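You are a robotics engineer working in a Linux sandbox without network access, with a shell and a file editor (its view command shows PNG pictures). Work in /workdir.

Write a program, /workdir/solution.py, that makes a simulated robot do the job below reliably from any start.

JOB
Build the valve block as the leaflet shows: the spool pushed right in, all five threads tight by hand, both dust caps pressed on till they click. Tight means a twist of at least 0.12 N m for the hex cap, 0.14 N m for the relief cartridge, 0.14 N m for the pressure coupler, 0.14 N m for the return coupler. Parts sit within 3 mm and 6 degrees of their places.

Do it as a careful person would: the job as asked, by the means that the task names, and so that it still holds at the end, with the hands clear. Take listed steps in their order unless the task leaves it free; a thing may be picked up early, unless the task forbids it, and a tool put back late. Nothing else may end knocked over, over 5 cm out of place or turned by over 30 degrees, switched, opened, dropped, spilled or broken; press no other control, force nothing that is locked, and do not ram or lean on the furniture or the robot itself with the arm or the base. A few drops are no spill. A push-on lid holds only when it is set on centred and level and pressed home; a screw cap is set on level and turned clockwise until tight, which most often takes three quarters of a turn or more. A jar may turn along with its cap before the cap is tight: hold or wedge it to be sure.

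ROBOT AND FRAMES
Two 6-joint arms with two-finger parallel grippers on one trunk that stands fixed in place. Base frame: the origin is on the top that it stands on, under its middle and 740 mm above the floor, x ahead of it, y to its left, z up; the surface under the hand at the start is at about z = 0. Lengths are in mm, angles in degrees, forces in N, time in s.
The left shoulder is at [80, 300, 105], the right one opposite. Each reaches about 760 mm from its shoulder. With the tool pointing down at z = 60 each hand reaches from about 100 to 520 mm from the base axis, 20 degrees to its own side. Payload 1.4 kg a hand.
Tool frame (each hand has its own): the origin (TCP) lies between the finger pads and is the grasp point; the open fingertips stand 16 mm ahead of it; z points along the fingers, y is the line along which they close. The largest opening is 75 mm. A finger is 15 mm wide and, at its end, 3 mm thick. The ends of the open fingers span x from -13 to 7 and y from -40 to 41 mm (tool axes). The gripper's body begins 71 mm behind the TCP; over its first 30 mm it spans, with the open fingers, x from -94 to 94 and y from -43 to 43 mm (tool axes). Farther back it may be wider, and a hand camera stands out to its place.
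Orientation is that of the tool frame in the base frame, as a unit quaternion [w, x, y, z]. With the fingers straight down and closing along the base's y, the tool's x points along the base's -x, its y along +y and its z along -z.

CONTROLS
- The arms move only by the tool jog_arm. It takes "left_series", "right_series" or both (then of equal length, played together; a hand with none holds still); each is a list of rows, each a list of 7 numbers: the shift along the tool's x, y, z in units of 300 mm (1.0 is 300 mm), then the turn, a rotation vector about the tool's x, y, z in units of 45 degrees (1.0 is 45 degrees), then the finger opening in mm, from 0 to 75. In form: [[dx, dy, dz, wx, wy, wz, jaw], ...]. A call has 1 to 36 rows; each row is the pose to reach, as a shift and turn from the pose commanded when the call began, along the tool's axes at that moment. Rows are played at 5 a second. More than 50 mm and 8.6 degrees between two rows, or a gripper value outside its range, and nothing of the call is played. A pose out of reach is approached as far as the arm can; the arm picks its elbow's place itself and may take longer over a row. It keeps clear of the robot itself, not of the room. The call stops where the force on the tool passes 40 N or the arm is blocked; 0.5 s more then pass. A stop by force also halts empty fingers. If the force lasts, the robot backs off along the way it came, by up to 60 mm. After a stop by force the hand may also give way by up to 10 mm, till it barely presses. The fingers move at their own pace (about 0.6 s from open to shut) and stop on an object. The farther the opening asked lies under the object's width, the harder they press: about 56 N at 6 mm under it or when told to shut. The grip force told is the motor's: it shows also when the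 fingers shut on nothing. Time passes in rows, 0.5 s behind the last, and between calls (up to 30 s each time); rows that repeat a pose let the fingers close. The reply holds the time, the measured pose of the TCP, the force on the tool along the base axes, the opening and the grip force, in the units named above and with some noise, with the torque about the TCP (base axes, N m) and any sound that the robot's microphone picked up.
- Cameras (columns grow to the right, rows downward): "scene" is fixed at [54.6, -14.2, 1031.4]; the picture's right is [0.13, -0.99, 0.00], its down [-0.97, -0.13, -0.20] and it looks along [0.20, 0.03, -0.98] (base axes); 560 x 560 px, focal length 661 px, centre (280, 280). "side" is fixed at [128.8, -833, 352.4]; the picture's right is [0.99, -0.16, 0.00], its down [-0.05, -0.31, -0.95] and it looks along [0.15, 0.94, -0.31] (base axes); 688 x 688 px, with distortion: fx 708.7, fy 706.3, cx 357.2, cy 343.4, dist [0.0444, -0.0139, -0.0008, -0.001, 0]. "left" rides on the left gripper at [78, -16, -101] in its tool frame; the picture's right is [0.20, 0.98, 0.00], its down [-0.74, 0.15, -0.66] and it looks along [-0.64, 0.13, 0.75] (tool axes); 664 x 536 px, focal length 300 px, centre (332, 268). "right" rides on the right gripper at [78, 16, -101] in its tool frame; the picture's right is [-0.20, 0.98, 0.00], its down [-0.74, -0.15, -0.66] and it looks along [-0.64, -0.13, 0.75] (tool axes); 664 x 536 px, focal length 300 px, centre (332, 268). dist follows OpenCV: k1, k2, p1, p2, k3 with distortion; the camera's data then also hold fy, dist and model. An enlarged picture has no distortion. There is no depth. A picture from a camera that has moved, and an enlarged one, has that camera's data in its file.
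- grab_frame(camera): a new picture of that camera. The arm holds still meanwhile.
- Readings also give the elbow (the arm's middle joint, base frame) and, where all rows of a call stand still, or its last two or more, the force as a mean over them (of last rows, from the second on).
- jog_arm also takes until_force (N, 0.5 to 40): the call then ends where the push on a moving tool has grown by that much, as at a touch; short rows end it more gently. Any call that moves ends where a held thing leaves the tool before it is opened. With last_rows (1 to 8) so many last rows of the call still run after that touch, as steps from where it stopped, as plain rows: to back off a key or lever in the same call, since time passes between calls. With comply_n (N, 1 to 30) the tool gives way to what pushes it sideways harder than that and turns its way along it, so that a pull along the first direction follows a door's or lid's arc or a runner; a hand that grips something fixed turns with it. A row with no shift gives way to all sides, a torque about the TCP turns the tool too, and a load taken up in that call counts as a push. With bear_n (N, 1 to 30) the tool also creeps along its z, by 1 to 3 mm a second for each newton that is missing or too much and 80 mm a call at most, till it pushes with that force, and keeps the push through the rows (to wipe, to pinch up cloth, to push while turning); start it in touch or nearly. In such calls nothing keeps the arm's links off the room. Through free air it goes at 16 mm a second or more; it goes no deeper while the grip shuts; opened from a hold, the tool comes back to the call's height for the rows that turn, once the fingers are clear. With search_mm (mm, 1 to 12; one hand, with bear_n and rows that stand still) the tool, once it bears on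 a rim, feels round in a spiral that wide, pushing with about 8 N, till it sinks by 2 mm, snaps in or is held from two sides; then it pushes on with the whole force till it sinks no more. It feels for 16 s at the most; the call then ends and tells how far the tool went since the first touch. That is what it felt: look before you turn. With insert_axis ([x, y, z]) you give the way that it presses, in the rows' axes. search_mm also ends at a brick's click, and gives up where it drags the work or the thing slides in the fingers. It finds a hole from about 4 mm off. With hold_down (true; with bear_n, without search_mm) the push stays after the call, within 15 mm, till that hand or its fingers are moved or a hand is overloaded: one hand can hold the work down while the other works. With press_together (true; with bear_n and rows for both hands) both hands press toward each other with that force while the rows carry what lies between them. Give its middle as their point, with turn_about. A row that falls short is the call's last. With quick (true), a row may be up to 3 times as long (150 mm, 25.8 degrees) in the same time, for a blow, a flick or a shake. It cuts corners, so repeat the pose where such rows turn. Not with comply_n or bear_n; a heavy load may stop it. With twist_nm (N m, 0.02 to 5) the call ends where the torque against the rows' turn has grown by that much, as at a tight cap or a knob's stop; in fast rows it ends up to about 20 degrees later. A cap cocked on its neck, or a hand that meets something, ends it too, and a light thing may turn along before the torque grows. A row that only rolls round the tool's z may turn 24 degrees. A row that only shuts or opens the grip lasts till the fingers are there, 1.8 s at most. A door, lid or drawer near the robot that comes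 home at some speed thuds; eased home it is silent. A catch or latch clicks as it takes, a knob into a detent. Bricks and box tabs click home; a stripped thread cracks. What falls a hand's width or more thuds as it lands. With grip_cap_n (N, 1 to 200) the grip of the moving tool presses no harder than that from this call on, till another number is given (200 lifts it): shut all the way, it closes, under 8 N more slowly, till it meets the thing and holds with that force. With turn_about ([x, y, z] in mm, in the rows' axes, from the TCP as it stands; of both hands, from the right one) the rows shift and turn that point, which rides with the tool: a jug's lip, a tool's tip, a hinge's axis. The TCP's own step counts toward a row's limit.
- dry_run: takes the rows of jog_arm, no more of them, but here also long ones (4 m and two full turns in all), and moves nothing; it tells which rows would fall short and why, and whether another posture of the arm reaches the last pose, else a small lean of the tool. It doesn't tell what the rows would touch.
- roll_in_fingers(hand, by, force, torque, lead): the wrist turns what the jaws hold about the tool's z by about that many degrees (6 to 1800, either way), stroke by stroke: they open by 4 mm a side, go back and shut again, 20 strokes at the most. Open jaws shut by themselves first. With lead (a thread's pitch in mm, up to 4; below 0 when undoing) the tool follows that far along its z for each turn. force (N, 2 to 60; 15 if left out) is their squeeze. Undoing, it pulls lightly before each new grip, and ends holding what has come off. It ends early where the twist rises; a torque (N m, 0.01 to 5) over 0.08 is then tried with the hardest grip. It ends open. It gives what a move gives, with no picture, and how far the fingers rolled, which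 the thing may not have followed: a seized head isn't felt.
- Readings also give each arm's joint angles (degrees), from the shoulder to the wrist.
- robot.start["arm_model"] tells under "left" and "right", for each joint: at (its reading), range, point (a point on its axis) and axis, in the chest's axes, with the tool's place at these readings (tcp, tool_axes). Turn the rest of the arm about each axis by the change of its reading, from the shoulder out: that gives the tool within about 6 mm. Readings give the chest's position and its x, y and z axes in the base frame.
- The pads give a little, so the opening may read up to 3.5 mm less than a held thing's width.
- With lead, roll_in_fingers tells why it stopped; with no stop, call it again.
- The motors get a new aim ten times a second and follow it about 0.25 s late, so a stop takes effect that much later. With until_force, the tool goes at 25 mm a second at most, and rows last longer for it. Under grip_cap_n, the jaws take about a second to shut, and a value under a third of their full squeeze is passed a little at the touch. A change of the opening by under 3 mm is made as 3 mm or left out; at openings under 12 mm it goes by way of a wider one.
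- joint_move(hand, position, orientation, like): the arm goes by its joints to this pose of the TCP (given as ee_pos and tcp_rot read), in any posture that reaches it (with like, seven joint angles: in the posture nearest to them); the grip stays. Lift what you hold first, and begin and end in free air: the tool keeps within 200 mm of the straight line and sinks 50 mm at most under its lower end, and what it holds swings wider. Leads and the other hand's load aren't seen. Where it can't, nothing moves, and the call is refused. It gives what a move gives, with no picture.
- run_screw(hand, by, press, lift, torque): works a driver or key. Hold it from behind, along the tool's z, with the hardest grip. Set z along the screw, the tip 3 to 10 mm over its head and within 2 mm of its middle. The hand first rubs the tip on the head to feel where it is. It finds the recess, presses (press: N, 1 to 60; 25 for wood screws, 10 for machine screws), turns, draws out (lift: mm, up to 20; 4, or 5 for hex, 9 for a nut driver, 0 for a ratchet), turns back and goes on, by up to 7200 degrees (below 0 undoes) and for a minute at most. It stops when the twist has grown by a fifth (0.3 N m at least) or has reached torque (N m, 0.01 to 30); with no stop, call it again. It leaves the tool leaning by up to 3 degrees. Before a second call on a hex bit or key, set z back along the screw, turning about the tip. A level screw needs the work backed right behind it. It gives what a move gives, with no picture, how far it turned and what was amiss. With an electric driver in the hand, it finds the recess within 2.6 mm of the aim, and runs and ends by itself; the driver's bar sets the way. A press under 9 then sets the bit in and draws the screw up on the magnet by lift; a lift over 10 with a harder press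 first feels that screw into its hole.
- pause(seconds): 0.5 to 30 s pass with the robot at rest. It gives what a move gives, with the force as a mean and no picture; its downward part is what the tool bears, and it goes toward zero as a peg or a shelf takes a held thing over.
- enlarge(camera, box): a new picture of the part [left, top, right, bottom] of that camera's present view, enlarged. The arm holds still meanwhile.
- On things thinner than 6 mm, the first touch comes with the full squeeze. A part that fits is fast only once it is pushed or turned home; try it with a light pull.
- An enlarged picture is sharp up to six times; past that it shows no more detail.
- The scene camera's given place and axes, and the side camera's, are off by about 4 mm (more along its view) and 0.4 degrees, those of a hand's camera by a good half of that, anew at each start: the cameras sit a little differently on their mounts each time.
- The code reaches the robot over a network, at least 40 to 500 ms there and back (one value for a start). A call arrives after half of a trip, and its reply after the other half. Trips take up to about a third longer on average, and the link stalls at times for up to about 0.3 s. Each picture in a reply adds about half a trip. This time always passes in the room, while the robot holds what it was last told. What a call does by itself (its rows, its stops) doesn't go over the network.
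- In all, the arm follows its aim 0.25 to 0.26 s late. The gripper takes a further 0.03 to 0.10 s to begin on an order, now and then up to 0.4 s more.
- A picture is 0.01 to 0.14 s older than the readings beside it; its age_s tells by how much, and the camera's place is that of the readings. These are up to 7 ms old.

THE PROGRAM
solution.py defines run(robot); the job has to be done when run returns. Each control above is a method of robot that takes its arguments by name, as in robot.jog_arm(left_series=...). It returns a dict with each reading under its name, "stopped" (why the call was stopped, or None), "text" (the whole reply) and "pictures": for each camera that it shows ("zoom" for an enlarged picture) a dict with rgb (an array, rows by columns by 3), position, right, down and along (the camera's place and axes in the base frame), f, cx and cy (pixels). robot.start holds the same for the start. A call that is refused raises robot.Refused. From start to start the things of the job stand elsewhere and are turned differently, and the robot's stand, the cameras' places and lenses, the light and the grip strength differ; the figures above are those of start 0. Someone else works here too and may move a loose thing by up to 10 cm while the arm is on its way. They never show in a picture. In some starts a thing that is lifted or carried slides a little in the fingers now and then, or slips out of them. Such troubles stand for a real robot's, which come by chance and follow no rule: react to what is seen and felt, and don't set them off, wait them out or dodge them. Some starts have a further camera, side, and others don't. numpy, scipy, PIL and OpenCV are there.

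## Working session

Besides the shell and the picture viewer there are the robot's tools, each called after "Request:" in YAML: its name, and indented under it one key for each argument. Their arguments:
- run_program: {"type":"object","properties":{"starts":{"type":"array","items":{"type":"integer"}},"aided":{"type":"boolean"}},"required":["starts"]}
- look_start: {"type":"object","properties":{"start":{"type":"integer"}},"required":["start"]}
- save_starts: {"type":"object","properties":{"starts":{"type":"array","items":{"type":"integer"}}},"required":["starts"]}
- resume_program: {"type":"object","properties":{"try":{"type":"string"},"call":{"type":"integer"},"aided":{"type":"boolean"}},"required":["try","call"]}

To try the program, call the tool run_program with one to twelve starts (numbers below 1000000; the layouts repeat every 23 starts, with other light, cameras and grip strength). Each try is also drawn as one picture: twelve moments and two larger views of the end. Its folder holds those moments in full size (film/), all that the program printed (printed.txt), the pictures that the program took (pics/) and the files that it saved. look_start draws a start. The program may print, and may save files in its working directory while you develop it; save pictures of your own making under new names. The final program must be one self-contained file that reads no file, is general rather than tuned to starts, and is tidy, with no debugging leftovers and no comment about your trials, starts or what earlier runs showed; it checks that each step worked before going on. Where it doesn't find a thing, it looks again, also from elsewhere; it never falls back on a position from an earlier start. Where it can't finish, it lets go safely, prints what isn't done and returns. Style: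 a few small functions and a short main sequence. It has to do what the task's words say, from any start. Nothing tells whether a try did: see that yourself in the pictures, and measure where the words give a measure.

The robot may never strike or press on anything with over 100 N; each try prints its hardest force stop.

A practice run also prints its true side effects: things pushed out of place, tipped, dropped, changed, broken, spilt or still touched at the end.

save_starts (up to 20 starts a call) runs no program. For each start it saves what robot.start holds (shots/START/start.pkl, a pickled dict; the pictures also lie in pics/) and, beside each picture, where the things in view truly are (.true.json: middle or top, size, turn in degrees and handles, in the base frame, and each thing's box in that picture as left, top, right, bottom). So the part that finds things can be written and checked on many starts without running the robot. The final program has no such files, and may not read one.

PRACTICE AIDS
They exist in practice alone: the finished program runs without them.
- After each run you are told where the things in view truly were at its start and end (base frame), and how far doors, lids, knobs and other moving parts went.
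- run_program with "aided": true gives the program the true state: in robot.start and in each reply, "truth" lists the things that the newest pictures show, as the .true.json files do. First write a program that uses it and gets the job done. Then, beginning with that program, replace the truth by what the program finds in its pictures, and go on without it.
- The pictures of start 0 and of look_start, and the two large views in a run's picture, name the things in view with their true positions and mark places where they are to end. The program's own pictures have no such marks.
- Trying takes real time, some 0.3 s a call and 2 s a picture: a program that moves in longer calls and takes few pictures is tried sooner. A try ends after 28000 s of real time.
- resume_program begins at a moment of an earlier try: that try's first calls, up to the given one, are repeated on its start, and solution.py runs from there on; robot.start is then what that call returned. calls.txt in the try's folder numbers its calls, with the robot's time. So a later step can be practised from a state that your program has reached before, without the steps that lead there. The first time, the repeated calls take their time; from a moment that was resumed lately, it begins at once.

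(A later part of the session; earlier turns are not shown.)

```bash
cd /workdir; wc -l src/*.py; cat src/a_geometry.py src/a_things.py src/b_picture.py src/c_kinematics.py
```

```text
   91 src/a_geometry.py
   14 src/a_things.py
   70 src/b_picture.py
   75 src/c_kinematics.py
  212 src/d_arm.py
  143 src/e_shapes.py
  107 src/f_block.py
  146 src/g_parts.py
  247 src/h_bench.py
  147 src/i_plan.py
  360 src/j_job.py
   42 src/z_dev.py
 1654 total
import collections
import contextlib
import functools
import itertools

import cv2
import numpy as np
from scipy.optimize import least_squares
from scipy.spatial import ConvexHull
from scipy.spatial.transform import Rotation

X, Y, Z = np.eye(3)
RANDOM = np.random.default_rng(0)


class Setback(Exception):
    """A step did not work out and has to be looked at again."""


# ---------------------------------------------------------------- geometry (mm, degrees)

def pose(shift=(0, 0, 0), turn=(0, 0, 0)):
    """4x4 poses from shifts and rotation vectors; both may be stacks."""
    turn = np.radians(turn)
    angle = np.linalg.norm(turn, axis=-1)[..., None, None] / np.pi
    skew = np.cross(np.eye(3), turn[..., None, :])
    out = np.zeros(np.broadcast_shapes(np.shape(shift), turn.shape)[:-1] + (4, 4))
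    out[..., :3, :3] = np.eye(3) + np.sinc(angle) * skew + np.sinc(angle / 2) ** 2 / 2 * skew @ skew
    out[..., :3, 3] = shift
    out[..., 3, 3] = 1
    return out


def spin(axis, angles):
    return pose(turn=np.multiply.outer(angles, axis))


def inv(a):
    return np.linalg.inv(a)


def twist(a):
    """Shift and rotation vector of a pose, or of each in a list."""
    return np.concatenate([a[..., :3, 3], Rotation.from_matrix(a[..., :3, :3]).as_rotvec(degrees=True)], -1)


def carry(a, points):
    """Points (n, 3) given in the frames a, in the frame that a is given in."""
    return points @ np.swapaxes(a[..., :3, :3], -1, -2) + a[..., None, :3, 3]


def norm(v):
    return np.linalg.norm(v, axis=-1)


def unit(v):
    return v / (norm(v)[..., None] + 1e-9)


def between(a, b, n):
    """n poses on the straight way from a (left out) to b."""
    share = np.arange(1, n + 1)[:, None] / n
    out = pose(turn=share * twist(b @ inv(a))[3:]) @ a
    out[:, :3, 3] = a[:3, 3] + share * (b[:3, 3] - a[:3, 3])
    return out


def align(a, b):
    """The pose a, moved onto b's origin and swung the shortest way onto its z axis."""
    cross = np.cross(a[:3, 2], b[:3, 2])
    swing = unit(cross) * np.degrees(np.arctan2(norm(cross), a[:3, 2] @ b[:3, 2]))
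    return pose(b[:3, 3], swing) @ pose(-a[:3, 3]) @ a


def solid(place, size, rounding=0.0):
    """A box about the frame's origin, with its upright edges rounded."""
    return inv(place), np.array(size) / 2, rounding


def distance(points, solids):
    """Signed distance from points (..., 3) to the nearest of the solids."""
    nearest = np.full(points.shape[:-1], 1e3)
    for to_local, half, rounding in solids:
        p = np.abs(points @ to_local[:3, :3].T + to_local[:3, 3]) - half
        x, y, z = p[..., 0] + rounding, p[..., 1] + rounding, p[..., 2]
        side = np.hypot(np.maximum(x, 0), np.maximum(y, 0)) + np.minimum(np.maximum(x, y), 0) - rounding
        gap = np.hypot(np.maximum(side, 0), np.maximum(z, 0)) + np.minimum(np.maximum(side, z), 0)
        nearest = np.minimum(nearest, gap)
    return nearest


# ---------------------------------------------------------------- the block and its station

# The block's frame: on the bench under its middle, x toward the spool's bore, y toward the ports P and T.
BLOCK = np.array([150.0, 96.0, 60.0])
PORTS = {"CV1": (-52, -28, 8.8), "CV2": (-2, -28, 8.8), "RV": (50, -28, 10.8), "P": (-30, 29, 7.8), "T": (30, 29, 9.8)}
BORE = pose((75, 0, 38), Y * 90)  # the mouth of the spool's bore, z outward
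RINGS = {"P": 15.75, "T": 17.75}  # radius of the red and of the blue ring
# The block, its nest, the racks and the spool's cradle: middle, size, and the level at which a part rests there.
FIXTURES = [((0, 0), BLOCK, 60), ((0, 0), (184, 130, 8), 8), ((0, 0), (166, 112, 19), 8), ((-195, 0), (106, 150, 18), 9),
            ((-305, 25), (48, 48, 16), 16), ((247, 50), (176, 56, 18), 18), ((234, -50), (83, 36, 22), 11)]
STORES = [((0, 450), (1400, 220, 115), 0), ((-900, 100), (340, 900, 115), 0), ((900, 100), (340, 900, 115), 0)]  # cartons
LEAFLET, LEAN = np.array([420, 0, 292]), spin(X, -25)


# ---------------------------------------------------------------- pictures

class Picture:
    """An image and the camera that took it."""

    def __init__(self, data, camera=None, screens=()):
        self.rgb, self.screens = data["rgb"].astype(np.float32), screens
        self.size = np.array(self.rgb.shape[1::-1])
        self.focal = np.array([data["f"], data.get("fy", data["f"])])
        self.centre = np.array([data["cx"], data["cy"]]) - 0.5
        self.camera = pose(data["position"]) if camera is None else camera
        if camera is None:
            self.camera[:3, :3] = Rotation.from_matrix(np.c_[data["right"], data["down"], data["along"]]).as_matrix()

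    def project(self, points):
        local = (points - self.camera[:3, 3]) @ self.camera[:3, :3]
        return local[..., :2] / np.maximum(local[..., 2:], 1e-3) * self.focal + self.centre

    def shows(self, pixels, border=2):
        return ((pixels > border) & (pixels < self.size - 1 - border)).all(-1)

    def hides(self, points):
        """Which points lie behind one of the screens: convex bodies, given by their planes."""
        eye, hidden = self.camera[:3, 3], np.zeros(len(points), bool)
        for planes in self.screens:
            start, rate = planes[:, :3] @ eye + planes[:, 3] - 0.7, (points - eye) @ planes[:, :3].T
            cross = -start / np.where(rate == 0, 1e-9, rate)
            hidden |= np.where(rate < 0, cross, 0).max(1) < np.where(rate >= 0, cross, 1).min(1)
        return hidden

    def box(self, point, width):
        """The part of this view that holds so many mm about a point."""
        depth = (point - self.camera[:3, 3]) @ self.camera[:3, 2]
        half = self.size / 2 * np.clip(width * self.focal[1] / max(depth, 1) / self.size[1], 1 / 6, 1)
        middle = np.clip(self.project(point), half, self.size - half)
        return np.clip(np.r_[middle - half, middle + half].round(), 0, np.tile(self.size, 2)).astype(int).tolist()


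def sample(image, pixels):
    """Interpolates an image at pixels (..., 2)."""
    flat = np.clip(pixels, -1, 5000).reshape(-1, 2).astype(np.float32)
    rows = np.resize(flat, (len(flat) // 1024 + 1, 1024, 2))
    values = cv2.remap(image, rows, None, cv2.INTER_LINEAR, borderMode=cv2.BORDER_REPLICATE)
    return values.reshape(-1, *image.shape[2:])[:len(flat)].reshape(pixels.shape[:-1] + image.shape[2:])


def blur(image, sigma):
    return cv2.GaussianBlur(image, (0, 0), sigma)


def peak(profiles):
    """Place (between samples) and height of the highest point in each row; height 0 at the row's ends."""
    best = profiles[:, 1:-1].argmax(1) + 1
    before, top, after = (profiles[np.arange(len(best)), best + k] for k in (-1, 0, 1))
    place = best + np.clip((before - after) / (before - 2 * top + after - 1e-6) / 2, -0.5, 0.5)
    return place, top * (top >= np.maximum(before, after))


def crosswise(picture, points, tangents):
    """Pixels of points on curves, and the unit normals of these curves in the picture."""
    pixels = picture.project(points)
    return pixels, unit(picture.project(points + 0.05 * tangents) - pixels)[..., ::-1] * [-1, 1]


def pull(picture, place, points, normals):
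    """How many pixels points of a thing move along their normals for each twist of its frame."""
    moved = picture.project(carry(place @ pose(np.eye(6)[:, :3] * 0.01, np.eye(6)[:, 3:] * 0.01), points))
    return ((moved - picture.project(carry(place, points))) * normals).sum(-1).T / 0.01


# ---------------------------------------------------------------- the arm's build

JOINTS = [0, 1, 3, 4, 5, 6]  # places of the six joints among the seven readings
AXES = np.array([Z, Y, Y, Y, X, Z])
LINKS = np.array([[0, 0, 0], [20, 0, 104.8], [0, 0, 264.1], [-60.2, 0, 244.9], [0, 0, 74], [0, 0, 0]])
TOOL = pose((44, 0, 166.25))
MASSES = [(1, 1.5, (0, 0, 132)), (2, 1.0, (-50, 0, 122)), (3, 0.5, (-30, 0, 50)), (5, 1.3, (0, 0, 55))]
FRICTION = np.array([0.25, 0.55, 0.5, 0.33, 0.33, 0.33])  # degrees by which a joint trails its aim
BACKLASH = np.array([0.17, 0, 0, 0, 0.07, 0.05])
STIFFNESS = np.array([1.4, 1.4, 1.4, 0.17, 0.17, 0.17])  # N m a degree
BODY_CORNERS = np.array(list(itertools.product((-100, 9), (-65, 65), (-200, -56))))
TIP = 16  # the fingertips' lead on the TCP
# Stations along a finger: z, its heel's x, its thickness.
FINGER = np.array([(-55, -98, 22), (-42, -74, 19), (-30, -56, 15), (-18, -38, 11), (-8, -26, 8), (0, -19, 6.5),
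                   (6, -14, 5), (12, -9, 4), (TIP, -6, 2)])


def chain(q):
    """Frames of the six links and the tool, on the arm's foot, for joint angles (..., 6)."""
    steps = pose(LINKS, AXES * q[..., None])
    frames = list(itertools.accumulate(np.moveaxis(steps, -3, 0), np.matmul))
    return np.stack(frames + [frames[-1] @ TOOL], -3)


def unchain(tool):
    """Joint angles that put the tool at these poses; NaN where it is out of reach."""
    wrist = (tool @ inv(TOOL))[..., :3, 3]
    yaw = np.arctan2(wrist[..., 1], wrist[..., 0])
    r = spin(Z, -np.degrees(yaw)) @ tool
    pitch = np.arctan2(r[..., 0, 2], r[..., 2, 2]) % (2 * np.pi)
    out = norm(wrist[..., :2]) - LINKS[1, 0] - LINKS[4, 2] * np.sin(pitch)
    up = wrist[..., 2] - LINKS[1, 2] - LINKS[4, 2] * np.cos(pitch)
    upper, fore = norm(LINKS[2:4])
    cosine = (out ** 2 + up ** 2 - upper ** 2 - fore ** 2) / (2 * upper * fore)
    bend = np.arccos(np.where(np.abs(cosine) < 0.995, cosine, np.nan))
    shoulder = np.arctan2(out, up) - np.arctan2(fore * np.sin(bend), upper + fore * np.cos(bend))
    elbow = bend - np.arctan2(LINKS[3, 0], LINKS[3, 2])
    sway, roll = -np.arcsin(np.clip(r[..., 1, 2], -1, 1)), np.arctan2(r[..., 1, 0], r[..., 1, 1])
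    return np.degrees(np.stack([yaw, shoulder, elbow, pitch - shoulder - elbow, sway, roll], -1))


def leverage(frames, point):
    """Axes of the joints, and how far a point on the tool moves for a radian of each."""
    axes = (frames[..., :6, :3, :3] @ AXES[..., None])[..., 0]
    return axes, np.cross(axes, point[..., None, :] - frames[..., :6, :3, 3])


def own_weight(q):
    """Torque of the arm's weight on each joint, N m."""
    frames, torque = chain(q), 0
    for link, mass, middle in MASSES:
        moves = leverage(frames, carry(frames[..., link, :, :], np.array([middle]))[..., 0, :])[1]
        torque = torque - 0.00981 * mass * moves[..., 2] * (np.arange(6) <= link)
    return torque


def finger_outline(opening):
    """Points on the surface of both fingers, in the tool's frame, for one opening or for each of several."""
    points = np.array([(x, side * y, z) for z, heel, thick in FINGER for side in (-1, 1)
                       for x, y in ((6.5, 0.01), (6.5, thick), (heel / 2 + 3, thick), (heel, 0.01), (heel, thick * 0.6))])
    return points + np.multiply.outer(opening, np.sign(points) * Y / 2)


def body_balls(side):
    """Balls (link, middle, radius) that cover the arm behind the fingers; link 6 is the tool."""
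    balls = [(6, (x, y, -73), 17) for x in (-88, -60, -30, -2) for y in (-40, -14, 14, 40)]
    balls += [(6, (-44, 0, z), 33) for z in (-105, -135, -165)]
    balls += [(6, (88, side * 18, -112), 18), (6, (50, side * 12, -118), 9), (6, (15, side * 7, -121), 9)]
    balls += [(3, (-70, 0, 72), 42), (3, (-40, 0, 72), 38), (3, (0, 0, 35), 38)]
    balls += [(2, (-60, 0, z), 38) for z in (245, 195, 145, 95, 45)]
    balls += [(1, (0, 0, z), 42) for z in (264, 210, 160, 110, 60)]
    balls += [(0, (20, 0, 105), 42), (0, (0, 0, 65), 42), (0, (0, 0, 25), 44)]
    return [np.array(column) for column in zip(*balls)]
```

```bash
cd /workdir; cat src/d_arm.py src/e_shapes.py
```

```text
# ---------------------------------------------------------------- one arm

# What a calibration finds: joint offsets, sag per N m, the foot's pose and the camera's seat.
ERROR_MEAN = np.r_[np.zeros(6), 0, 0.04, 0.08, 0.2, 0.6, 0, 0, 0, 0, 0, -0.4, 0, np.zeros(6)]
ERROR_SPREAD = np.r_[[2.5] * 6, 1e-3, 0.03, 0.08, 0.2, 0.5, 1e-3, 20, 20, 20, 0.6, 0.6, 1e-3, [2.5] * 3, [0.25] * 3]


class Arm:
    """Moves one arm by its calibrated model, and keeps track of what it was last told."""

    def __init__(self, robot, name):
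        self.robot, self.name = robot, name
        self.side = 1 if name == "right" else -1
        self.signs = np.array([self.side, 1, 1, 1, self.side, self.side])
        model = robot.start["arm_model"][name]
        self.foot = pose(model["point"][0] * (X + Y))
        self.limits = np.sort([self.angles(ends) for ends in np.transpose(model["range"])], 0)
        self.balls = body_balls(self.side)
        self.prior = np.array([ERROR_MEAN, ERROR_SPREAD])
        self.errors, self.fix, self.sightings = ERROR_MEAN, np.eye(4), []
        self.part, self.hold, self.girth = None, None, 0  # what it holds, its pose in the tool's frame, and its width there
        self.opening, self.joints, self.clicked = 75.0, self.angles(model["at"]), False
        self.read(robot.start)
        self.mount = inv(self.read_pose(self.q)) @ Picture(robot.start["pictures"][name]).camera
        self.resync()

    def angles(self, readings):
        return (np.array(readings)[JOINTS] - [0, 0, 0, 0, 90, 0]) * self.signs

    def read_pose(self, q):
        return self.foot @ chain(q)[..., 6, :, :]

    def read(self, reply):
        """Takes in a reply; the TCP's place sharpens the coarser joint readings."""
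        self.reply = reply
        q = self.angles(reply[self.name + "_joint angles"])
        frames = self.foot @ chain(q)
        moves = np.radians(leverage(frames, frames[6, :3, 3])[1])
        miss = reply[self.name + "_ee_pos"] - frames[6, :3, 3]
        self.q = q + moves @ np.linalg.solve(moves.T @ moves + 8 * np.eye(3), miss)
        self.joints = np.clip(self.joints, self.q - BACKLASH, self.q + BACKLASH)
        self.width = reply[self.name + "_opening"]
        self.clicked |= any("heard" in line and "snap" in line for line in reply["text"].splitlines())

    def resync(self):
        """Tells the arm to stay where it is, so that its aim is known again."""
        self.aim, self.strained = np.clip(self.q, self.limits[0] + 1, self.limits[1] - 1), np.zeros(6)
        tool = self.read_pose(self.aim)
        x, y, z, w = Rotation.from_matrix(tool[:3, :3]).as_quat().tolist()
        with contextlib.suppress(self.robot.Refused):
            self.read(self.robot.joint_move(hand=self.name, position=tool[:3, 3].tolist(), orientation=[w, x, y, z],
                                            like=self.reply[self.name + "_joint angles"]))
            return #dbg
        log("!! resync refused", self.q) #dbg

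    def frames(self, q, errors=None):
        """Where the links truly are at these readings."""
        errors = self.errors if errors is None else errors
        foot = self.foot @ pose(errors[12:15], errors[15:18])
        return foot @ chain(q + errors[:6] + errors[6:12] * own_weight(q))

    def ball_middles(self, frames):
        links, middles, _ = self.balls
        return carry(frames[..., links, :, :], middles[:, None])[..., 0, :]

    def screens(self):
        """The fingers and the gripper's body, as they stand in the camera's way."""
        fingers = finger_outline(self.width + 1)
        bodies = fingers[fingers[:, 1] > 0], fingers[fingers[:, 1] < 0], BODY_CORNERS
        return [ConvexHull(carry(self.tool(), corners)).equations for corners in bodies]

    def seat(self, errors=None):
        """The camera's pose in the tool's frame."""
        errors = self.errors if errors is None else errors
        return pose(errors[18:21], errors[21:24]) @ self.mount

    def tool(self):
        return self.fix @ self.frames(self.joints)[6]

    def holds(self):
        """Whether the fingers stand as far apart as they do on its part."""
        return self.part is not None and -6 < self.width - self.girth < 6

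    def load(self):
        """Points on the part that it holds, in the tool's frame."""
        return carry(self.hold, self.part.shape.hull[::3]) if self.part else np.zeros((0, 3))

    def solve(self, tools):
        """Readings at which the tool truly has these poses."""
        foot = self.fix @ self.foot @ pose(self.errors[12:15], self.errors[15:18])
        q = unchain(inv(foot) @ tools) - self.errors[:6]
        return q - self.errors[6:12] * own_weight(q)

    def learn(self, block, seen, info):
        """Refits the model to one more picture, in which the block at its known place seemed to be at seen."""
        top = pose(BLOCK * Z)
        doubt = inv(info + 1e-3 * np.eye(6)) + np.diag([0.35] * 3 + [0.12] * 3) ** 2
        self.sightings.append((self.joints, inv(seen @ top) @ self.tool() @ self.seat(), np.linalg.cholesky(inv(doubt)).T))
        q, cameras, weights = map(np.array, zip(*self.sightings))

        def misses(errors):
            off = twist(cameras @ inv(self.frames(q, errors)[:, 6] @ self.seat(errors)) @ block @ top)
            off = (weights @ off[..., None]).ravel()
            return np.r_[off / (1 + (off / 3) ** 2) ** 0.25, (errors - self.prior[0]) / self.prior[1]]

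        self.errors = least_squares(misses, self.errors, x_scale=self.prior[1], max_nfev=12).x
        self.fix = np.eye(4)

    def leeway(self, q):
        """Degrees to the nearest joint stop, or to where the wrist comes over the arm's foot; negative out of reach."""
        outward = LINKS[1, 0] + carry(spin(Y, q[..., 1:4].cumsum(-1)), LINKS[2:5, None])[..., 0].sum((-1, -2))
        stops = np.minimum(q - self.limits[0], self.limits[1] - q).min(-1)
        return np.nan_to_num(np.minimum(stops, (outward - 55) / 4), nan=-99)

    def lag(self):
        """By how many degrees a joint trails its aim at most, the lead for a push left aside."""
        return (np.abs(self.aim - self.q) - np.abs(self.strained)).max()

    def send(self, aims, opening=None, **options):
        """Plays joint aims, one a row. Tells whether twist_nm ended them; any other stop is a setback."""
        self.opening = self.opening if opening is None else float(np.clip(opening, 0, 75))
        ends = np.vstack([self.aim, aims])
        steps = twist(inv(self.read_pose(ends[:-1])) @ self.read_pose(ends[1:]))
        splits = np.max([norm(steps[:, :3]) / 45, norm(steps[:, 3:]) / 8, np.abs(np.diff(ends, axis=0)).max(1) / 8], 0).astype(int) + 1
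        aims = np.vstack([np.linspace(a, b, n + 1)[1:] for a, b, n in zip(ends, aims, splits)])
        for first in range(0, len(aims), 36):
            part = aims[first:first + 36]
            steps = inv(self.read_pose(self.aim)) @ self.read_pose(part)
            rows = [[*row, self.opening] for row in (twist(steps) / ([300] * 3 + [45] * 3)).tolist()]
            try:
                self.read(self.robot.jog_arm(**{self.name + "_series": rows}, **options))
                self.aim, stop = part[-1], self.reply["stopped"]
                if not stop and self.lag() > 2.5:
                    log("!! lag", self.aim, self.q, self.strained) #dbg
                    self.read(self.robot.pause(seconds=1))
            except self.robot.Refused as refusal:
                stop = str(refusal)
                log("!! refused", stop, self.aim, self.q, ends[:3]) #dbg
            if stop or "heard" in self.reply["text"]: log("    stop:", str(stop)[:150], [l for l in self.reply["text"].splitlines() if "heard" in l]) #dbg
            if not stop and self.lag() > 4: log("!! short", self.aim, self.q, self.strained, self.reply["text"][:300].replace("\n", "|")) #dbg
            if stop or self.lag() > 8:
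                self.resync()
                if stop and "torque" in stop:
                    return True
                raise Setback(f"the {self.name} arm was stopped: {stop or 'it fell short'}")
        return False

    def follow(self, path, opening=None, push=np.zeros(3), **options):
        """Goes through these postures, aiming ahead of each joint by its friction.

        A push (N) at the TCP, or a load, takes a further lead, as the joints are springs."""
        if self.leeway(np.array(path)).min() < min(self.leeway(self.joints), 0) - 1:
            raise Setback(f"the {self.name} arm can't go that way")
        push = push + (self.part.shape.weight * Z if self.part else 0)
        aims, last, lead = [], self.joints, self.aim - self.strained - self.joints
        for q in path:
            lead = np.clip(lead + 4 * (q - last), -FRICTION - BACKLASH, FRICTION + BACKLASH)
            aims.append(q + lead)
            last = q
        frames = self.frames(np.array(path))
        strained = leverage(frames, frames[:, 6, :3, 3])[1] @ push / 1000 / STIFFNESS
        share = np.minimum(np.arange(1, len(path) + 1) / min(len(path), 3), 1)[:, None]
        aims, self.strained = aims + share * strained + (1 - share) * self.strained, strained[-1]
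        return self.send(aims, opening, **options)

    def glide(self, tool, step=20.0, opening=None):
        """Moves the tool in a straight line, by so many mm a row."""
        now = self.tool()
        way = twist(inv(now) @ tool)
        self.follow(self.solve(between(now, tool, int(max(norm(way[:3]) / step, norm(way[3:]) / 6)) + 1)), opening)

    def rise(self, height=35.0):
        """Goes straight up, by that much or as far as it can."""
        path = self.solve(pose(np.arange(1, height // 5 + 1)[:, None] * 5 * Z) @ self.tool())
        self.follow([self.joints, *path[np.minimum.accumulate(self.leeway(path)) > 0]])

    def settle(self, tool, within, point=np.zeros(3), weights=1):
        """Creeps up on a pose till a point on the tool is that near to its place, or comes no nearer."""
        goal, gaps = self.solve(tool), [np.inf] * 3
        for _ in range(8):
            now = carry(self.tool(), point[None])[0]
            way = carry(tool, point[None])[0] - now
            gaps.append(norm(way * weights))
            if gaps[-1] < within or np.ptp(gaps[-4:]) < 0.3 or np.isnan(goal).any():
                break
            moves = np.radians(leverage(self.frames(self.joints), now)[1])
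            wrist = (goal - self.joints)[3:] * (np.abs(goal - self.joints)[3:] > 0.25)
            miss = np.r_[np.linalg.lstsq(moves[:3].T, way - wrist @ moves[3:], rcond=1e-2)[0], wrist]
            sign = np.sign(miss)
            lead = np.clip(sign * (self.aim - self.strained - self.q), 0.8 * FRICTION, 2 * FRICTION) + BACKLASH
            self.send([np.where(np.abs(miss) > 0.035, self.joints + self.strained + miss + sign * lead, self.aim)])
        log("    settle", np.array(gaps[3:])) #dbg

    def grip(self, opening, force=200):
        self.send([self.aim], opening, grip_cap_n=force)

    def let_go(self, opening):
        """Eases off, then opens the fingers."""
        self.follow([self.joints])
        self.part = None
        self.grip(opening)

    def look(self, point=None, width=None):
        """A picture from the hand; with a point, so many mm about it, enlarged."""
        camera = self.tool() @ self.seat()
        if point is None:
            return Picture(self.robot.grab_frame(camera=self.name)["pictures"][self.name], camera, self.screens())
        whole = Picture(self.robot.start["pictures"][self.name], camera)
        reply = self.robot.enlarge(camera=self.name, box=whole.box(point, width))
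        return Picture(reply["pictures"]["zoom"], camera, self.screens())


# ---------------------------------------------------------------- the parts' shapes

STEEL, BLACK, BRASS, YELLOW, RED, BLUE = range(6)
ROUND, HEX = 0, 1


class Shape:
    """A turned part, standing on its frame's origin as it does in the block."""

    def __init__(self, name, rests, waist, usual, *sections):
        """rests: the tilts at which it can lie. waist: how low the fingertips come on it. usual: how well it matches.

        Sections, from the foot up: length, radius (to the flats), finish, form, bevels below and above."""
        self.name, self.rests, self.waist, self.usual, rows, z = name, rests, waist, usual, [], 0
        for length, radius, finish, form, below, above in sections:
            ends = (z + 1e-3, radius - below), (z + below + 2e-3, radius), (z + length - above - 1e-3, radius)
            rows += [(*end, finish, form) for end in ends + ((z + length, radius - above),)]
            z += length
        self.z, self.r, self.finish, self.form = np.array(rows).T
        self.length, self.widest = z, (self.r * (1 + 0.155 * self.form)).max()
        self.girth, self.flats = 2 * self.radius(waist + 5, 30), np.interp(waist + 5, self.z, self.form) > 0.5
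        self.weight = 1.9e-4 * np.diff(self.z) @ self.r[1:] ** 2 if self.finish.max() < RED else 0
        self.hull = self.surface(self.z[:, None], np.arange(0, 360, 30)).reshape(-1, 3)
        self.hull = self.hull[ConvexHull(self.hull).vertices]

    def middle(self, place):
        return place[..., :3, 3] + place[..., :3, 2] * self.length / 2

    def radius(self, z, angle, flats=None):
        """Flats face the frame's y axis."""
        corner = 1 / np.cos(np.radians(angle % 60 - 30)) - 1
        return (np.interp(z, self.z, self.r, -1, -1) if flats is None else flats) * (1 + np.interp(z, self.z, self.form) * corner)

    def surface(self, z, angle, flats=None):
        r = self.radius(z, angle, flats)
        return np.stack([r * np.cos(np.radians(angle)), r * np.sin(np.radians(angle)), z + 0 * r], -1)

    def span(self, tools, slack=0.0):
        """How wide it is between fingers at these poses in its frame, were they larger all round by slack."""
        skin = self.surface(np.linspace(0.3, self.length - 0.3, 25)[:, None], np.arange(0, 360, 15)).reshape(-1, 3)
        x, y, z = np.moveaxis(carry(inv(tools), skin), -1, 0)
        covered = (z < TIP + slack) & (x < 6.5 + slack) & (x > np.interp(z, *FINGER.T[:2]) - slack)
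        return 2 * np.abs(y * covered).max(-1)

    def in_sight(self, points, eye):
        """Which of its points the part doesn't hide itself."""
        rays = points[:, None] + np.geomspace(0.7, 50, 22)[:, None] * unit(eye - points)[:, None]
        angles = np.degrees(np.arctan2(rays[..., 1], rays[..., 0]))
        return (norm(rays[..., :2]) > self.radius(rays[..., 2], angles) - 0.05).all(1)

    def edges(self, eye):
        """Points and tangents of the rims and outlines that show from there."""
        rims = self.z[np.r_[True, np.hypot(np.diff(self.z), np.diff(self.r)) > 0.3]][:, None]
        angles = np.arange(5, 360, 10)
        points = [self.surface(rims, angles)]
        tangents = [self.surface(rims, angles + 5) - self.surface(rims, angles - 5)]
        z = np.arange(0.6, self.length, 0.8)
        z = z[np.abs(z[:, None] - self.z).min(1) > 0.25]
        hexagon = np.interp(z, self.z, self.form) > 0.5
        touch = np.arccos(np.minimum(self.radius(z[~hexagon], 30) / (norm(eye[:2]) + 1e-6), 1))[:, None] * [-1, 1]
        for heights, angles in (z[~hexagon], np.degrees(np.arctan2(eye[1], eye[0]) + touch)), (z[hexagon], np.arange(6) * 60):
            points.append(self.surface(heights[:, None], angles))
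            tangents.append(8 * (self.surface(heights[:, None] + 0.1, angles) - points[-1]))
        points, tangents = (np.vstack([v.reshape(-1, 3) for v in lists]) for lists in (points, tangents))
        shown = self.in_sight(points, eye)
        return points[shown], tangents[shown]

    @functools.lru_cache(4000)
    def aspect(self, *sight):
        """How it looks from afar: edges and their tangents, its skin and the finishes there, and points just outside."""
        view = np.linalg.svd([sight])[2][::-1].T
        points, tangents = self.edges(250 * unit(np.array(sight)) + self.length / 2 * Z)
        apart = np.unique((points @ view[:, :2] / 1.2).round() @ (1000, 1), return_index=True)[1]
        z, r = np.r_[0, self.z, self.length], np.r_[0, self.r, 0]
        way = np.r_[0, np.hypot(np.diff(z), np.diff(r)).cumsum()]
        z, r = (np.interp(np.arange(0.5, way[-1]), way, v)[:, None] for v in (z.clip(self.z[0]), r))
        skin = self.surface(z, np.arange(0, 360, 6), r).reshape(-1, 3)
        skin = skin[np.argsort(-skin @ sight)]
        cells = (skin @ view[:, :2] / 1.6).round().astype(int) + 80
        skin = skin[np.unique(cells @ (1000, 1), return_index=True)[1]]
        mask = np.zeros((160, 160), np.uint8)
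        mask[tuple(cells.T)] = 1
        around = (np.argwhere(cv2.dilate(mask, None) > mask) - 80) * 1.6
        around = np.insert(around, 2, (skin @ view[:, 2]).mean(), 1) @ view.T
        return points[apart], tangents[apart], skin, self.finish[np.searchsorted(self.z, skin[:, 2] - 1e-4)].astype(int), around

    def resting(self, tilt, yaw):
        """Its pose on the plane z = 0, with its middle over the origin."""
        place = spin(Z, yaw) @ spin(X, tilt) @ pose(-self.length / 2 * Z)
        return pose(-carry(place, self.hull)[:, 2].min() * Z) @ place


POPPET = Shape("poppet", (0, 90, 180), 7, 0.44, (5.8, 7.55, STEEL, ROUND, 3.4, 0), (1, 7.55, BLACK, ROUND, 0, 0),
               (6, 7.55, STEEL, ROUND, 0, 0), (1, 7.55, BLACK, ROUND, 0, 0), (4.2, 7.55, STEEL, ROUND, 0, 0.6))
SPRING = Shape("spring", (0, 90, 30), 6, 0.4, (0.01, 5, BRASS, ROUND, 0, 0), *[(3, 6.8, BRASS, ROUND, 0, 0)] * 5,
               (0.01, 5, BRASS, ROUND, 0, 0))
HEX_CAP = Shape("hex cap", (0, 64, 180), 11, 0.6, (9, 7.4, BLACK, ROUND, 1, 0), (10, 11, BLACK, HEX, 1, 1))
CARTRIDGE = Shape("relief cartridge", (90,), 43, 0.52, (4, 8.4, STEEL, ROUND, 1, 0), (2.2, 8.9, BLACK, ROUND, 0, 0),
                  (5.8, 8.4, STEEL, ROUND, 0, 0), (8, 9.3, STEEL, ROUND, 0, 0), (14, 13, STEEL, HEX, 1, 0.7),
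                  (14, 9, STEEL, ROUND, 0, 0), (10, 9.5, YELLOW, ROUND, 0, 1.5))
PRESSURE = Shape("pressure coupler", (90,), 31.5, 0.36, (10, 6.4, STEEL, ROUND, 1, 0), (12, 12, STEEL, HEX, 1, 1),
                 (7, 11, STEEL, ROUND, 0, 1), (6, 8, STEEL, ROUND, 0, 0), (2.5, 8, BLACK, ROUND, 0, 0),
                 (6.5, 8, STEEL, ROUND, 0, 1.5))
RETURN = Shape("return coupler", (90,), 40, 0.6, (10, 8.4, BRASS, ROUND, 1, 0), (12, 13.5, BRASS, HEX, 1.2, 0.6),
               (17, 12, BRASS, ROUND, 0, 0), (15, 14.4, BRASS, ROUND, 0.6, 0.6), (0.01, 9, BRASS, ROUND, 0, 0))
SPOOL = Shape("spool", (90,), 87, 0.5, (14, 7, STEEL, ROUND, 1, 0),
              *[(6, 4.7, STEEL, ROUND, 0, 0), (12, 7, STEEL, ROUND, 0, 0)] * 2,
              (6, 4.7, STEEL, ROUND, 0, 0), (14, 7, STEEL, ROUND, 0, 0), (4, 10, STEEL, ROUND, 0, 0.5),
              (10, 5, STEEL, ROUND, 0, 0), (22, 12, BLACK, ROUND, 2, 2))
RED_CAP = Shape("red dust cap", (0, 90, 180), 7, 0.55, (0.01, 8.5, RED, ROUND, 0, 0), (18, 11.9, RED, ROUND, 0, 1))
BLUE_CAP = Shape("blue dust cap", (0, 61, 180), 12, 0.44, (10, 7.5, BLUE, ROUND, 1, 0), (12, 12.9, BLUE, ROUND, 0, 1))
SHAPES = POPPET, SPRING, HEX_CAP, CARTRIDGE, PRESSURE, RETURN, SPOOL, RED_CAP, BLUE_CAP


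class Part:
    """A part as it was last seen: how well it matched as a whole (score), and how well its edges were met."""

    def __init__(self, shape, place, score=1):
        self.shape, self.place, self.score = shape, place, score
        self.met, self.fitted, self.tries = 1, False, 0

    def trust(self):
        """How surely it is there: about 1 if seen clearly, and less for each vain try to take it."""
        return self.met * np.sqrt(max(self.score, 0)) / self.shape.usual * 0.75 ** self.tries

    def middle(self):
        return self.shape.middle(self.place)

    def screen(self):
        return ConvexHull(carry(self.place, self.shape.hull)).equations

    def solid(self):
        radius, length = self.shape.widest, self.shape.length
        return solid(self.place @ pose(length / 2 * Z), (2 * radius, 2 * radius, length), radius)

    def covers(self, other):
        """Whether, seen from above, the other's middle lies on it."""
        return distance(other.middle() * (X + Y) + self.middle() * Z, [self.solid()]) < 4

    def overlaps(self, other):
        return self.covers(other) or other.covers(self)
```

```bash
cd /workdir; cat src/f_block.py src/g_parts.py
```

```text
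# ---------------------------------------------------------------- seeing the block

def block_edges(eye):
    """Edges on the block that face the eye: points, tangents (brighter on their right), channel, chamfer's foot."""
    edges = []
    angles = np.linspace(0, 2 * np.pi, 40, endpoint=False)
    ring = np.c_[np.cos(angles), np.sin(angles), 0 * angles]
    for x, y, radius in PORTS.values():
        edges.append((ring * radius + (x, y, BLOCK[2]), ring, 0, -0.8 * (ring + Z)))
    for channel, (port, radius) in enumerate(RINGS.items(), 1):
        middle = (*PORTS[port][:2], BLOCK[2])
        edges += [(ring * (radius + side * 1.25) + middle, -side * ring, channel, 0 * ring) for side in (-1, 1)]
    for out, along in ((X, Y), (-X, Y), (Y, X), (-Y, X)):
        points = (out / 2 + np.linspace(-0.46, 0.46, 40)[:, None] * along + Z) * BLOCK - 0.5 * out
        edges.append((points, np.tile(-out, (40, 1)), 0, np.tile(0.5 * (out - Z), (40, 1))))
    edges = [(points, np.cross(Z, normals), channel, feet) for points, normals, channel, feet in edges]
    if unit(eye - BORE[:3, 3])[0] > 0.6:
        turn = BORE[:3, :3].T
        edges += [(carry(BORE, 8.3 * ring), np.cross(Z, ring) @ turn, 0, -0.8 * (ring + Z) @ turn)] * 2
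    points, tangents, channels, feet = zip(*edges)
    return np.vstack(points), np.vstack(tangents), np.repeat(channels, 40), np.vstack(feet)


def block_channels(rgb):
    """Brightness, redness and blueness."""
    return np.stack([rgb.min(-1), rgb[..., 0] - rgb[..., 1], rgb[..., 2] - rgb[..., 0]], -1)


def fit_block(picture, block, spread):
    """Fits the block's pose to a picture, from a guess that is good to about spread (mm, degrees).

    Returns the pose, the information on its twist, and the share of the edges in view that were met."""
    points, tangents, channels, feet = block_edges((inv(block) @ picture.camera)[:3, 3])
    image = block_channels(blur(picture.rgb, 0.7))
    prior, guess = np.repeat(spread, 3) ** -2.0, block @ pose(BLOCK * Z)
    top, points = guess, points - BLOCK * Z
    scale = picture.focal[0] / norm(top[:3, 3] - picture.camera[:3, 3])
    for reach in np.maximum(np.geomspace(min(2.5 * spread[0], 6) * scale, 0.8 * scale, 7), 2):
        pixels, across = crosswise(picture, carry(top, points), tangents @ top[:3, :3].T)
        steps = np.arange(-reach - 1, reach + 1.1, 0.5)
        values = sample(image, pixels[:, None] + steps[:, None] * across[:, None])[np.arange(len(points)), :, channels]
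        place, height = peak(values[:, 2:] - values[:, :-2])
        miss = steps[1] + place / 2
        to_foot = ((picture.project(carry(top, points + feet)) - pixels) * across).sum(1)
        miss = np.where(np.abs(miss - to_foot) < np.abs(miss), miss - to_foot, miss)
        in_view = picture.shows(pixels, reach) & ~picture.hides(carry(top, points))
        slopes, noise, step = pull(picture, top, points, across), max(reach / 6, 0.3), np.zeros(6)
        for _ in range(5):
            weights = in_view * (height > 4) / (noise ** 2 + (miss - slopes @ step) ** 2) / 10
            info = slopes.T * weights @ slopes
            step = np.linalg.solve(info + np.diag(prior), slopes.T @ (weights * miss) - prior * twist(inv(guess) @ top))
        top = top @ pose(step[:3], step[3:])
    met = in_view & (height > 4) & (np.abs(miss - slopes @ step) < 2 * noise)
    return top @ pose(-BLOCK * Z), info, met.sum() / max(in_view.sum(), 150)


def spot_block(picture, around, span, turns):
    """Searches a square of the bench for the block's top. Returns its match (0 to 1) and pose."""
    cell = 2.0
    axis = np.arange(-span, span + 1, cell)
    grid = np.stack(np.meshgrid(axis, axis, [BLOCK[2]]), -1)[:, :, 0]
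    pixels = picture.project(carry(around, grid))
    rgb = sample(blur(picture.rgb, 0.8), pixels)
    plan = block_channels(rgb) / (blur(rgb.mean(-1), 6)[..., None] + 30)
    plan = (plan - blur(plan, 3)) * picture.shows(pixels)[..., None]
    best = (0, around)
    for turn in turns:
        local = carry(spin(Z, -turn), np.stack(np.meshgrid(*[np.arange(-90, 91, cell)] * 2, [0]), -1)[:, :, 0])[..., :2]
        pattern = (np.abs(local) < BLOCK[:2] / 2).all(-1)[..., None] * np.array([0.6, 0.1, -0.1])
        for x, y, radius in PORTS.values():
            pattern[norm(local - (x, y)) < radius, 0] = 0
        for port, colour in zip(RINGS, ((0.2, 0.9, -0.9), (0.2, -0.1, 0.7))):
            pattern[np.abs(norm(local - PORTS[port][:2]) - RINGS[port]) < 1.5] = colour
        pattern = blur(pattern.astype(np.float32), 0.8)
        pattern -= blur(pattern, 3)
        mask = (np.abs(local) < BLOCK[:2] / 2 + 2).all(-1).astype(np.float32)
        energy = cv2.matchTemplate((blur(plan, 0.6) ** 2).sum(-1), mask, cv2.TM_CCORR) + 1
        pattern *= mask[..., None]
        match = cv2.matchTemplate(blur(plan, 0.6), pattern, cv2.TM_CCORR) / np.sqrt(energy * (pattern ** 2).sum())
        _, score, _, (col, row) = cv2.minMaxLoc(match)
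        if score > best[0]:
            best = score, around @ pose((axis[col] + 90, axis[row] + 90, 0), Z * turn)
    return best


def spot_leaflet(pictures, block):
    """Finds the foot of the leaflet behind the block: a bright sheet with darker things around it."""
    share = np.linspace(-0.47, 0.47, 20)[:, None]
    sides = [((out / 2 + share * along + Z / 2) * LEAFLET, out) for out, along in ((X, Z), (-X, Z), (Z, X), (-Z, X))]
    images = [blur(np.log(picture.rgb[..., 0] + 20), 1.5) for picture in pictures]

    def contrast(feet, band):
        for picture, image in zip(pictures, images):
            inner, outer = (picture.project(carry(feet @ LEAN, np.vstack([rim + way * out for rim, out in sides])))
                            for way in (-band, band))
            yield ((sample(image, inner) - sample(image, outer)).clip(-0.4, 0.4) * picture.shows(outer)).mean(1)

    best, spread = np.array([0, 200, 0]), np.array([80, 40, 10])
    for batches, band in (8, 12), (2, 8), (1, 5), (1, 4):
        tries = best + spread * RANDOM.normal(size=(1500 * batches, 3))
        feet = block @ pose(tries * (X + Y), tries * Z)
        score = np.concatenate([sum(contrast(batch, band)) for batch in np.split(feet, batches)])
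        best, spread = tries[score.argmax()], spread / 3
    log("leaflet", best, score.max()) #dbg
    return feet[score.argmax()]


# ---------------------------------------------------------------- seeing the parts

def grain(image):
    """The direction of an image's edges as doubled angles; faint edges count nearly as much as strong ones."""
    slope = cv2.Sobel(image, cv2.CV_32F, 1, 0) + 1j * cv2.Sobel(image, cv2.CV_32F, 0, 1)
    energy = (np.abs(slope) ** 2).sum(-1)
    field = (slope ** 2).sum(-1) / (energy + 12 * np.quantile(energy, 0.3) + 1e-6)
    return np.dstack([field.real, field.imag]).astype(np.float32)


def doubled(normals):
    return np.stack([normals[..., 0] ** 2 - normals[..., 1] ** 2, 2 * normals[..., 0] * normals[..., 1]], -1)


def outline(picture, shape, place):
    """Points and tangents, in its own frame, of a part's edges that show in a picture."""
    points, tangents = shape.edges((inv(place) @ picture.camera)[:3, 3])
    shown = picture.shows(picture.project(carry(place, points))) & ~picture.hides(carry(place, points))
    return points[shown], tangents[shown]


def agreement(picture, field, places, points, tangents):
    """How well (0 to 1) a part's edges at these places run with a picture's grain."""
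    turned = tangents @ np.swapaxes(places[..., :3, :3], -1, -2)
    pixels, across = crosswise(picture, carry(places, points), turned)
    return np.maximum((sample(field, pixels) * doubled(across)).sum(-1), 0) @ norm(tangents) / max(norm(tangents).sum(), 40)


def fit_part(picture, shape, guess, spread, axes=np.eye(4), wide=False):
    """Fits a part's pose to a picture. spread: how far its middle may be off, as a twist in these axes.

    A wide fit starts from the best of many guesses. Returns the pose, and how well its edges are met."""
    middle, prior = pose(shape.middle(guess), twist(axes)[3:]), np.array(spread, float) ** -2
    scale = picture.focal[0] / norm(middle[:3, 3] - picture.camera[:3, 3])
    image = blur(np.sqrt(picture.rgb), max(0.1 * scale, 0.8))
    field, steps = grain(image), np.linspace(-2, 2, 41)

    def refine(frame, inner):
        for reach in np.geomspace(1.5, 0.3, 6):
            place = frame @ inner
            points, tangents = outline(picture, shape, place)
            pixels, across = crosswise(picture, carry(place, points), tangents @ place[:3, :3].T)
            lines = pixels[:, None] + reach * scale * steps[:, None] * across[:, None]
            change = norm(sample(image, lines + across[:, None]) - sample(image, lines - across[:, None]))
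            crest = np.pad((change[:, 1:-1] >= change[:, 2:]) & (change[:, 1:-1] >= change[:, :-2]), ((0, 0), (1, 1)))
            merit = crest * change ** 2 / (change ** 2 + 0.3 ** 2) * np.exp(-steps ** 2 / 2)
            slopes, misses = pull(picture, frame, carry(inner, points), across) / scale, reach * steps[merit.argmax(1)]
            step = np.zeros(6)
            for _ in range(5):
                weights = merit.max(1) / ((reach / 3) ** 2 + (misses - slopes @ step) ** 2) / 15
                step = np.linalg.solve(slopes.T * weights @ slopes + np.diag(prior),
                                       slopes.T @ (weights * misses) - prior * twist(inv(middle) @ frame))
            frame = frame @ pose(step[:3], step[3:])
        met = agreement(picture, field, frame @ inner, *outline(picture, shape, frame @ inner))
        return met - 0.003 * prior @ twist(inv(middle) @ frame) ** 2, frame, inner

    fits = []
    for roll in (0, 20, 40) if wide and shape.form.any() else (0,):
        inner = inv(middle) @ guess @ spin(Z, roll)
        fits.append(refine(middle, inner))
        if wide:
            tries = RANDOM.normal(0, spread, (2000, 6))
            frames = middle @ pose(tries[:, :3], tries[:, 3:])
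            edges = (some[::2] for some in outline(picture, shape, middle @ inner))
            merits = agreement(picture, blur(field, 0.3 * scale), frames @ inner, *edges)
            fits += [refine(frame, inner) for frame in frames[np.argsort(-merits)[:2]]]
    if wide:
        _, frame, inner = max(fits, key=lambda fit: fit[0])
        fits += [refine(pose(shift * unit(frame[:3, 3] - picture.camera[:3, 3])) @ frame, inner) for shift in (-4, 4)]
    met, frame, inner = max(fits, key=lambda fit: fit[0])
    return frame @ inner, met


def tints(rgb, usual):
    """How well each pixel goes with each finish; usual is the bench's brightness."""
    red, green, blue = np.moveaxis(np.log(rgb + 10), -1, 0)
    redness, blueness = red - green, blue - green
    grey = np.exp(-(redness / 0.35) ** 2 - (blueness / 0.2) ** 2)
    dark = np.clip(1 - 3 * (green - np.log(usual + 10)), 0, 1)
    return np.dstack([grey, grey * dark, -5 * blueness - 0.75, -2.5 * blueness - 1, 3 * redness - 0.6, 5 * blueness - 0.5]).clip(0, 1)


class Overhead(Picture):
    """The surroundings of a point as the same camera would see them looking straight down, cell mm a pixel.

    Its maps tell how well each pixel goes with each finish, and with edges in eight directions."""

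    def __init__(self, picture, point, span, cell):
        eye, axis = picture.camera[:3, 3], np.arange(-span, span, cell / 2)
        smooth = blur(picture.rgb, max(0.3 * cell * picture.focal[0] / norm(eye - point), 0.7))
        rgb = sample(smooth, picture.project(point + axis[:, None] * X - axis[:, None, None] * Y))
        cx, cy = (span + (eye - point)[:2] * (1, -1)) / cell + 0.5
        super().__init__({"rgb": rgb[::2, ::2], "f": (eye - point)[2] / cell, "cx": cx, "cy": cy}, pose(eye, X * 180))
        edges = grain(np.sqrt(rgb)) @ doubled(spin(Z, np.arange(8) * 22.5)[:, :2, 0]).T
        maps = np.dstack([tints(rgb, np.median(picture.rgb[::8, ::8, 1])), np.maximum(edges, 0.35 * edges)])
        self.maps, self.cell = np.moveaxis(blur(maps.astype(np.float32), 0.8)[::2, ::2], -1, 0).copy(), cell

    def match(self, shape, place, reach=0):
        """The best match of a part within so many mm of a place, and where it lies; large parts count more."""
        n, sight = int(reach / self.cell), unit((self.camera[:3, 3] - shape.middle(place)) @ place[:3, :3])
        points, tangents, skin, finishes, around = shape.aspect(*(sight * (6 if n else 500)).round())
        windows = np.lib.stride_tricks.sliding_window_view(self.maps, (2 * n + 1,) * 2, (1, 2))

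        def gather(points, channels):
            cols, rows = (self.project(carry(place, points)) - n).round().astype(int).clip(0, windows.shape[1] - 1).T
            return windows[channels, rows, cols]

        runs = (self.project(carry(place, points + tangents)) - self.project(carry(place, points))) * self.cell
        channels = 6 + (np.arctan2(runs[:, 0], -runs[:, 1]) / np.pi * 8).round().astype(int) % 8
        lengths = np.maximum(norm(runs), 1.1).astype(np.float32)
        edges = np.tensordot(lengths, gather(points, channels), 1) / np.sqrt(150 * lengths.sum())
        rarity = 1 / (np.bincount(finishes)[finishes] + np.float32(15))
        inside = np.tensordot((rarity / rarity.sum()).astype(np.float32), gather(skin, finishes), 1)
        outside = gather(around, np.bincount(finishes).argmax()).mean(0)
        unusual = place[2, 2] < -0.9 or 0.8 < place[2, 2] < 0.93
        score = edges * inside * (1 - 0.8 * outside) * (0.8 if unusual else 1)
        row, col = np.unravel_index(score.argmax(), score.shape)
        return score.max(), pose(((col - n) * self.cell, (n - row) * self.cell, 0)) @ place


def guess_parts(picture, point, reach, cell):
    """Ways in which a part may rest near a point, the likeliest first."""
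    plan, guesses = Overhead(picture, point + 10 * Z, reach + 60, cell), []
    for shape in SHAPES:
        rim = int((60 - shape.length / 2) / cell)
        if plan.maps[int(shape.finish.max()), rim:-rim, rim:-rim].max() > 0.4:
            for tilt in shape.rests:
                for yaw in np.arange(0, 360 if tilt % 180 else 60 if shape.flats else 1, 10 * cell):
                    guesses.append(Part(shape, *plan.match(shape, pose(point) @ shape.resting(tilt, yaw), reach)[::-1]))
    return sorted(guesses, key=lambda part: -part.score)


def recognise(picture, point):
    """The part that a close picture shows at a point of its support."""
    rivals, fine = [], Overhead(picture, point + 10 * Z, 75, 0.5)
    for part in guess_parts(picture, point, 16, 1):
        alike = [other.place[:3, 2] @ part.place[:3, 2] for other in rivals if other.shape is part.shape]
        if len(rivals) < 9 and len(alike) < 6 and max(alike, default=0) < 0.9:
            rivals.append(part)
    for part in rivals:
        part.place, part.met = fit_part(picture, part.shape, part.place, (2, 2, 2, 4, 4, 6))
        part.score = fine.match(part.shape, part.place)[0]
    log("    rivals", [(p.shape.name[:4], int(np.degrees(np.arccos(p.place[2, 2]))), round(float(p.score), 2), round(float(p.trust()), 2)) for p in sorted(rivals, key=lambda p: -p.score)[:3]]) #dbg
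    return max(rivals, key=lambda part: part.score, default=Part(POPPET, pose(point), 0))
```

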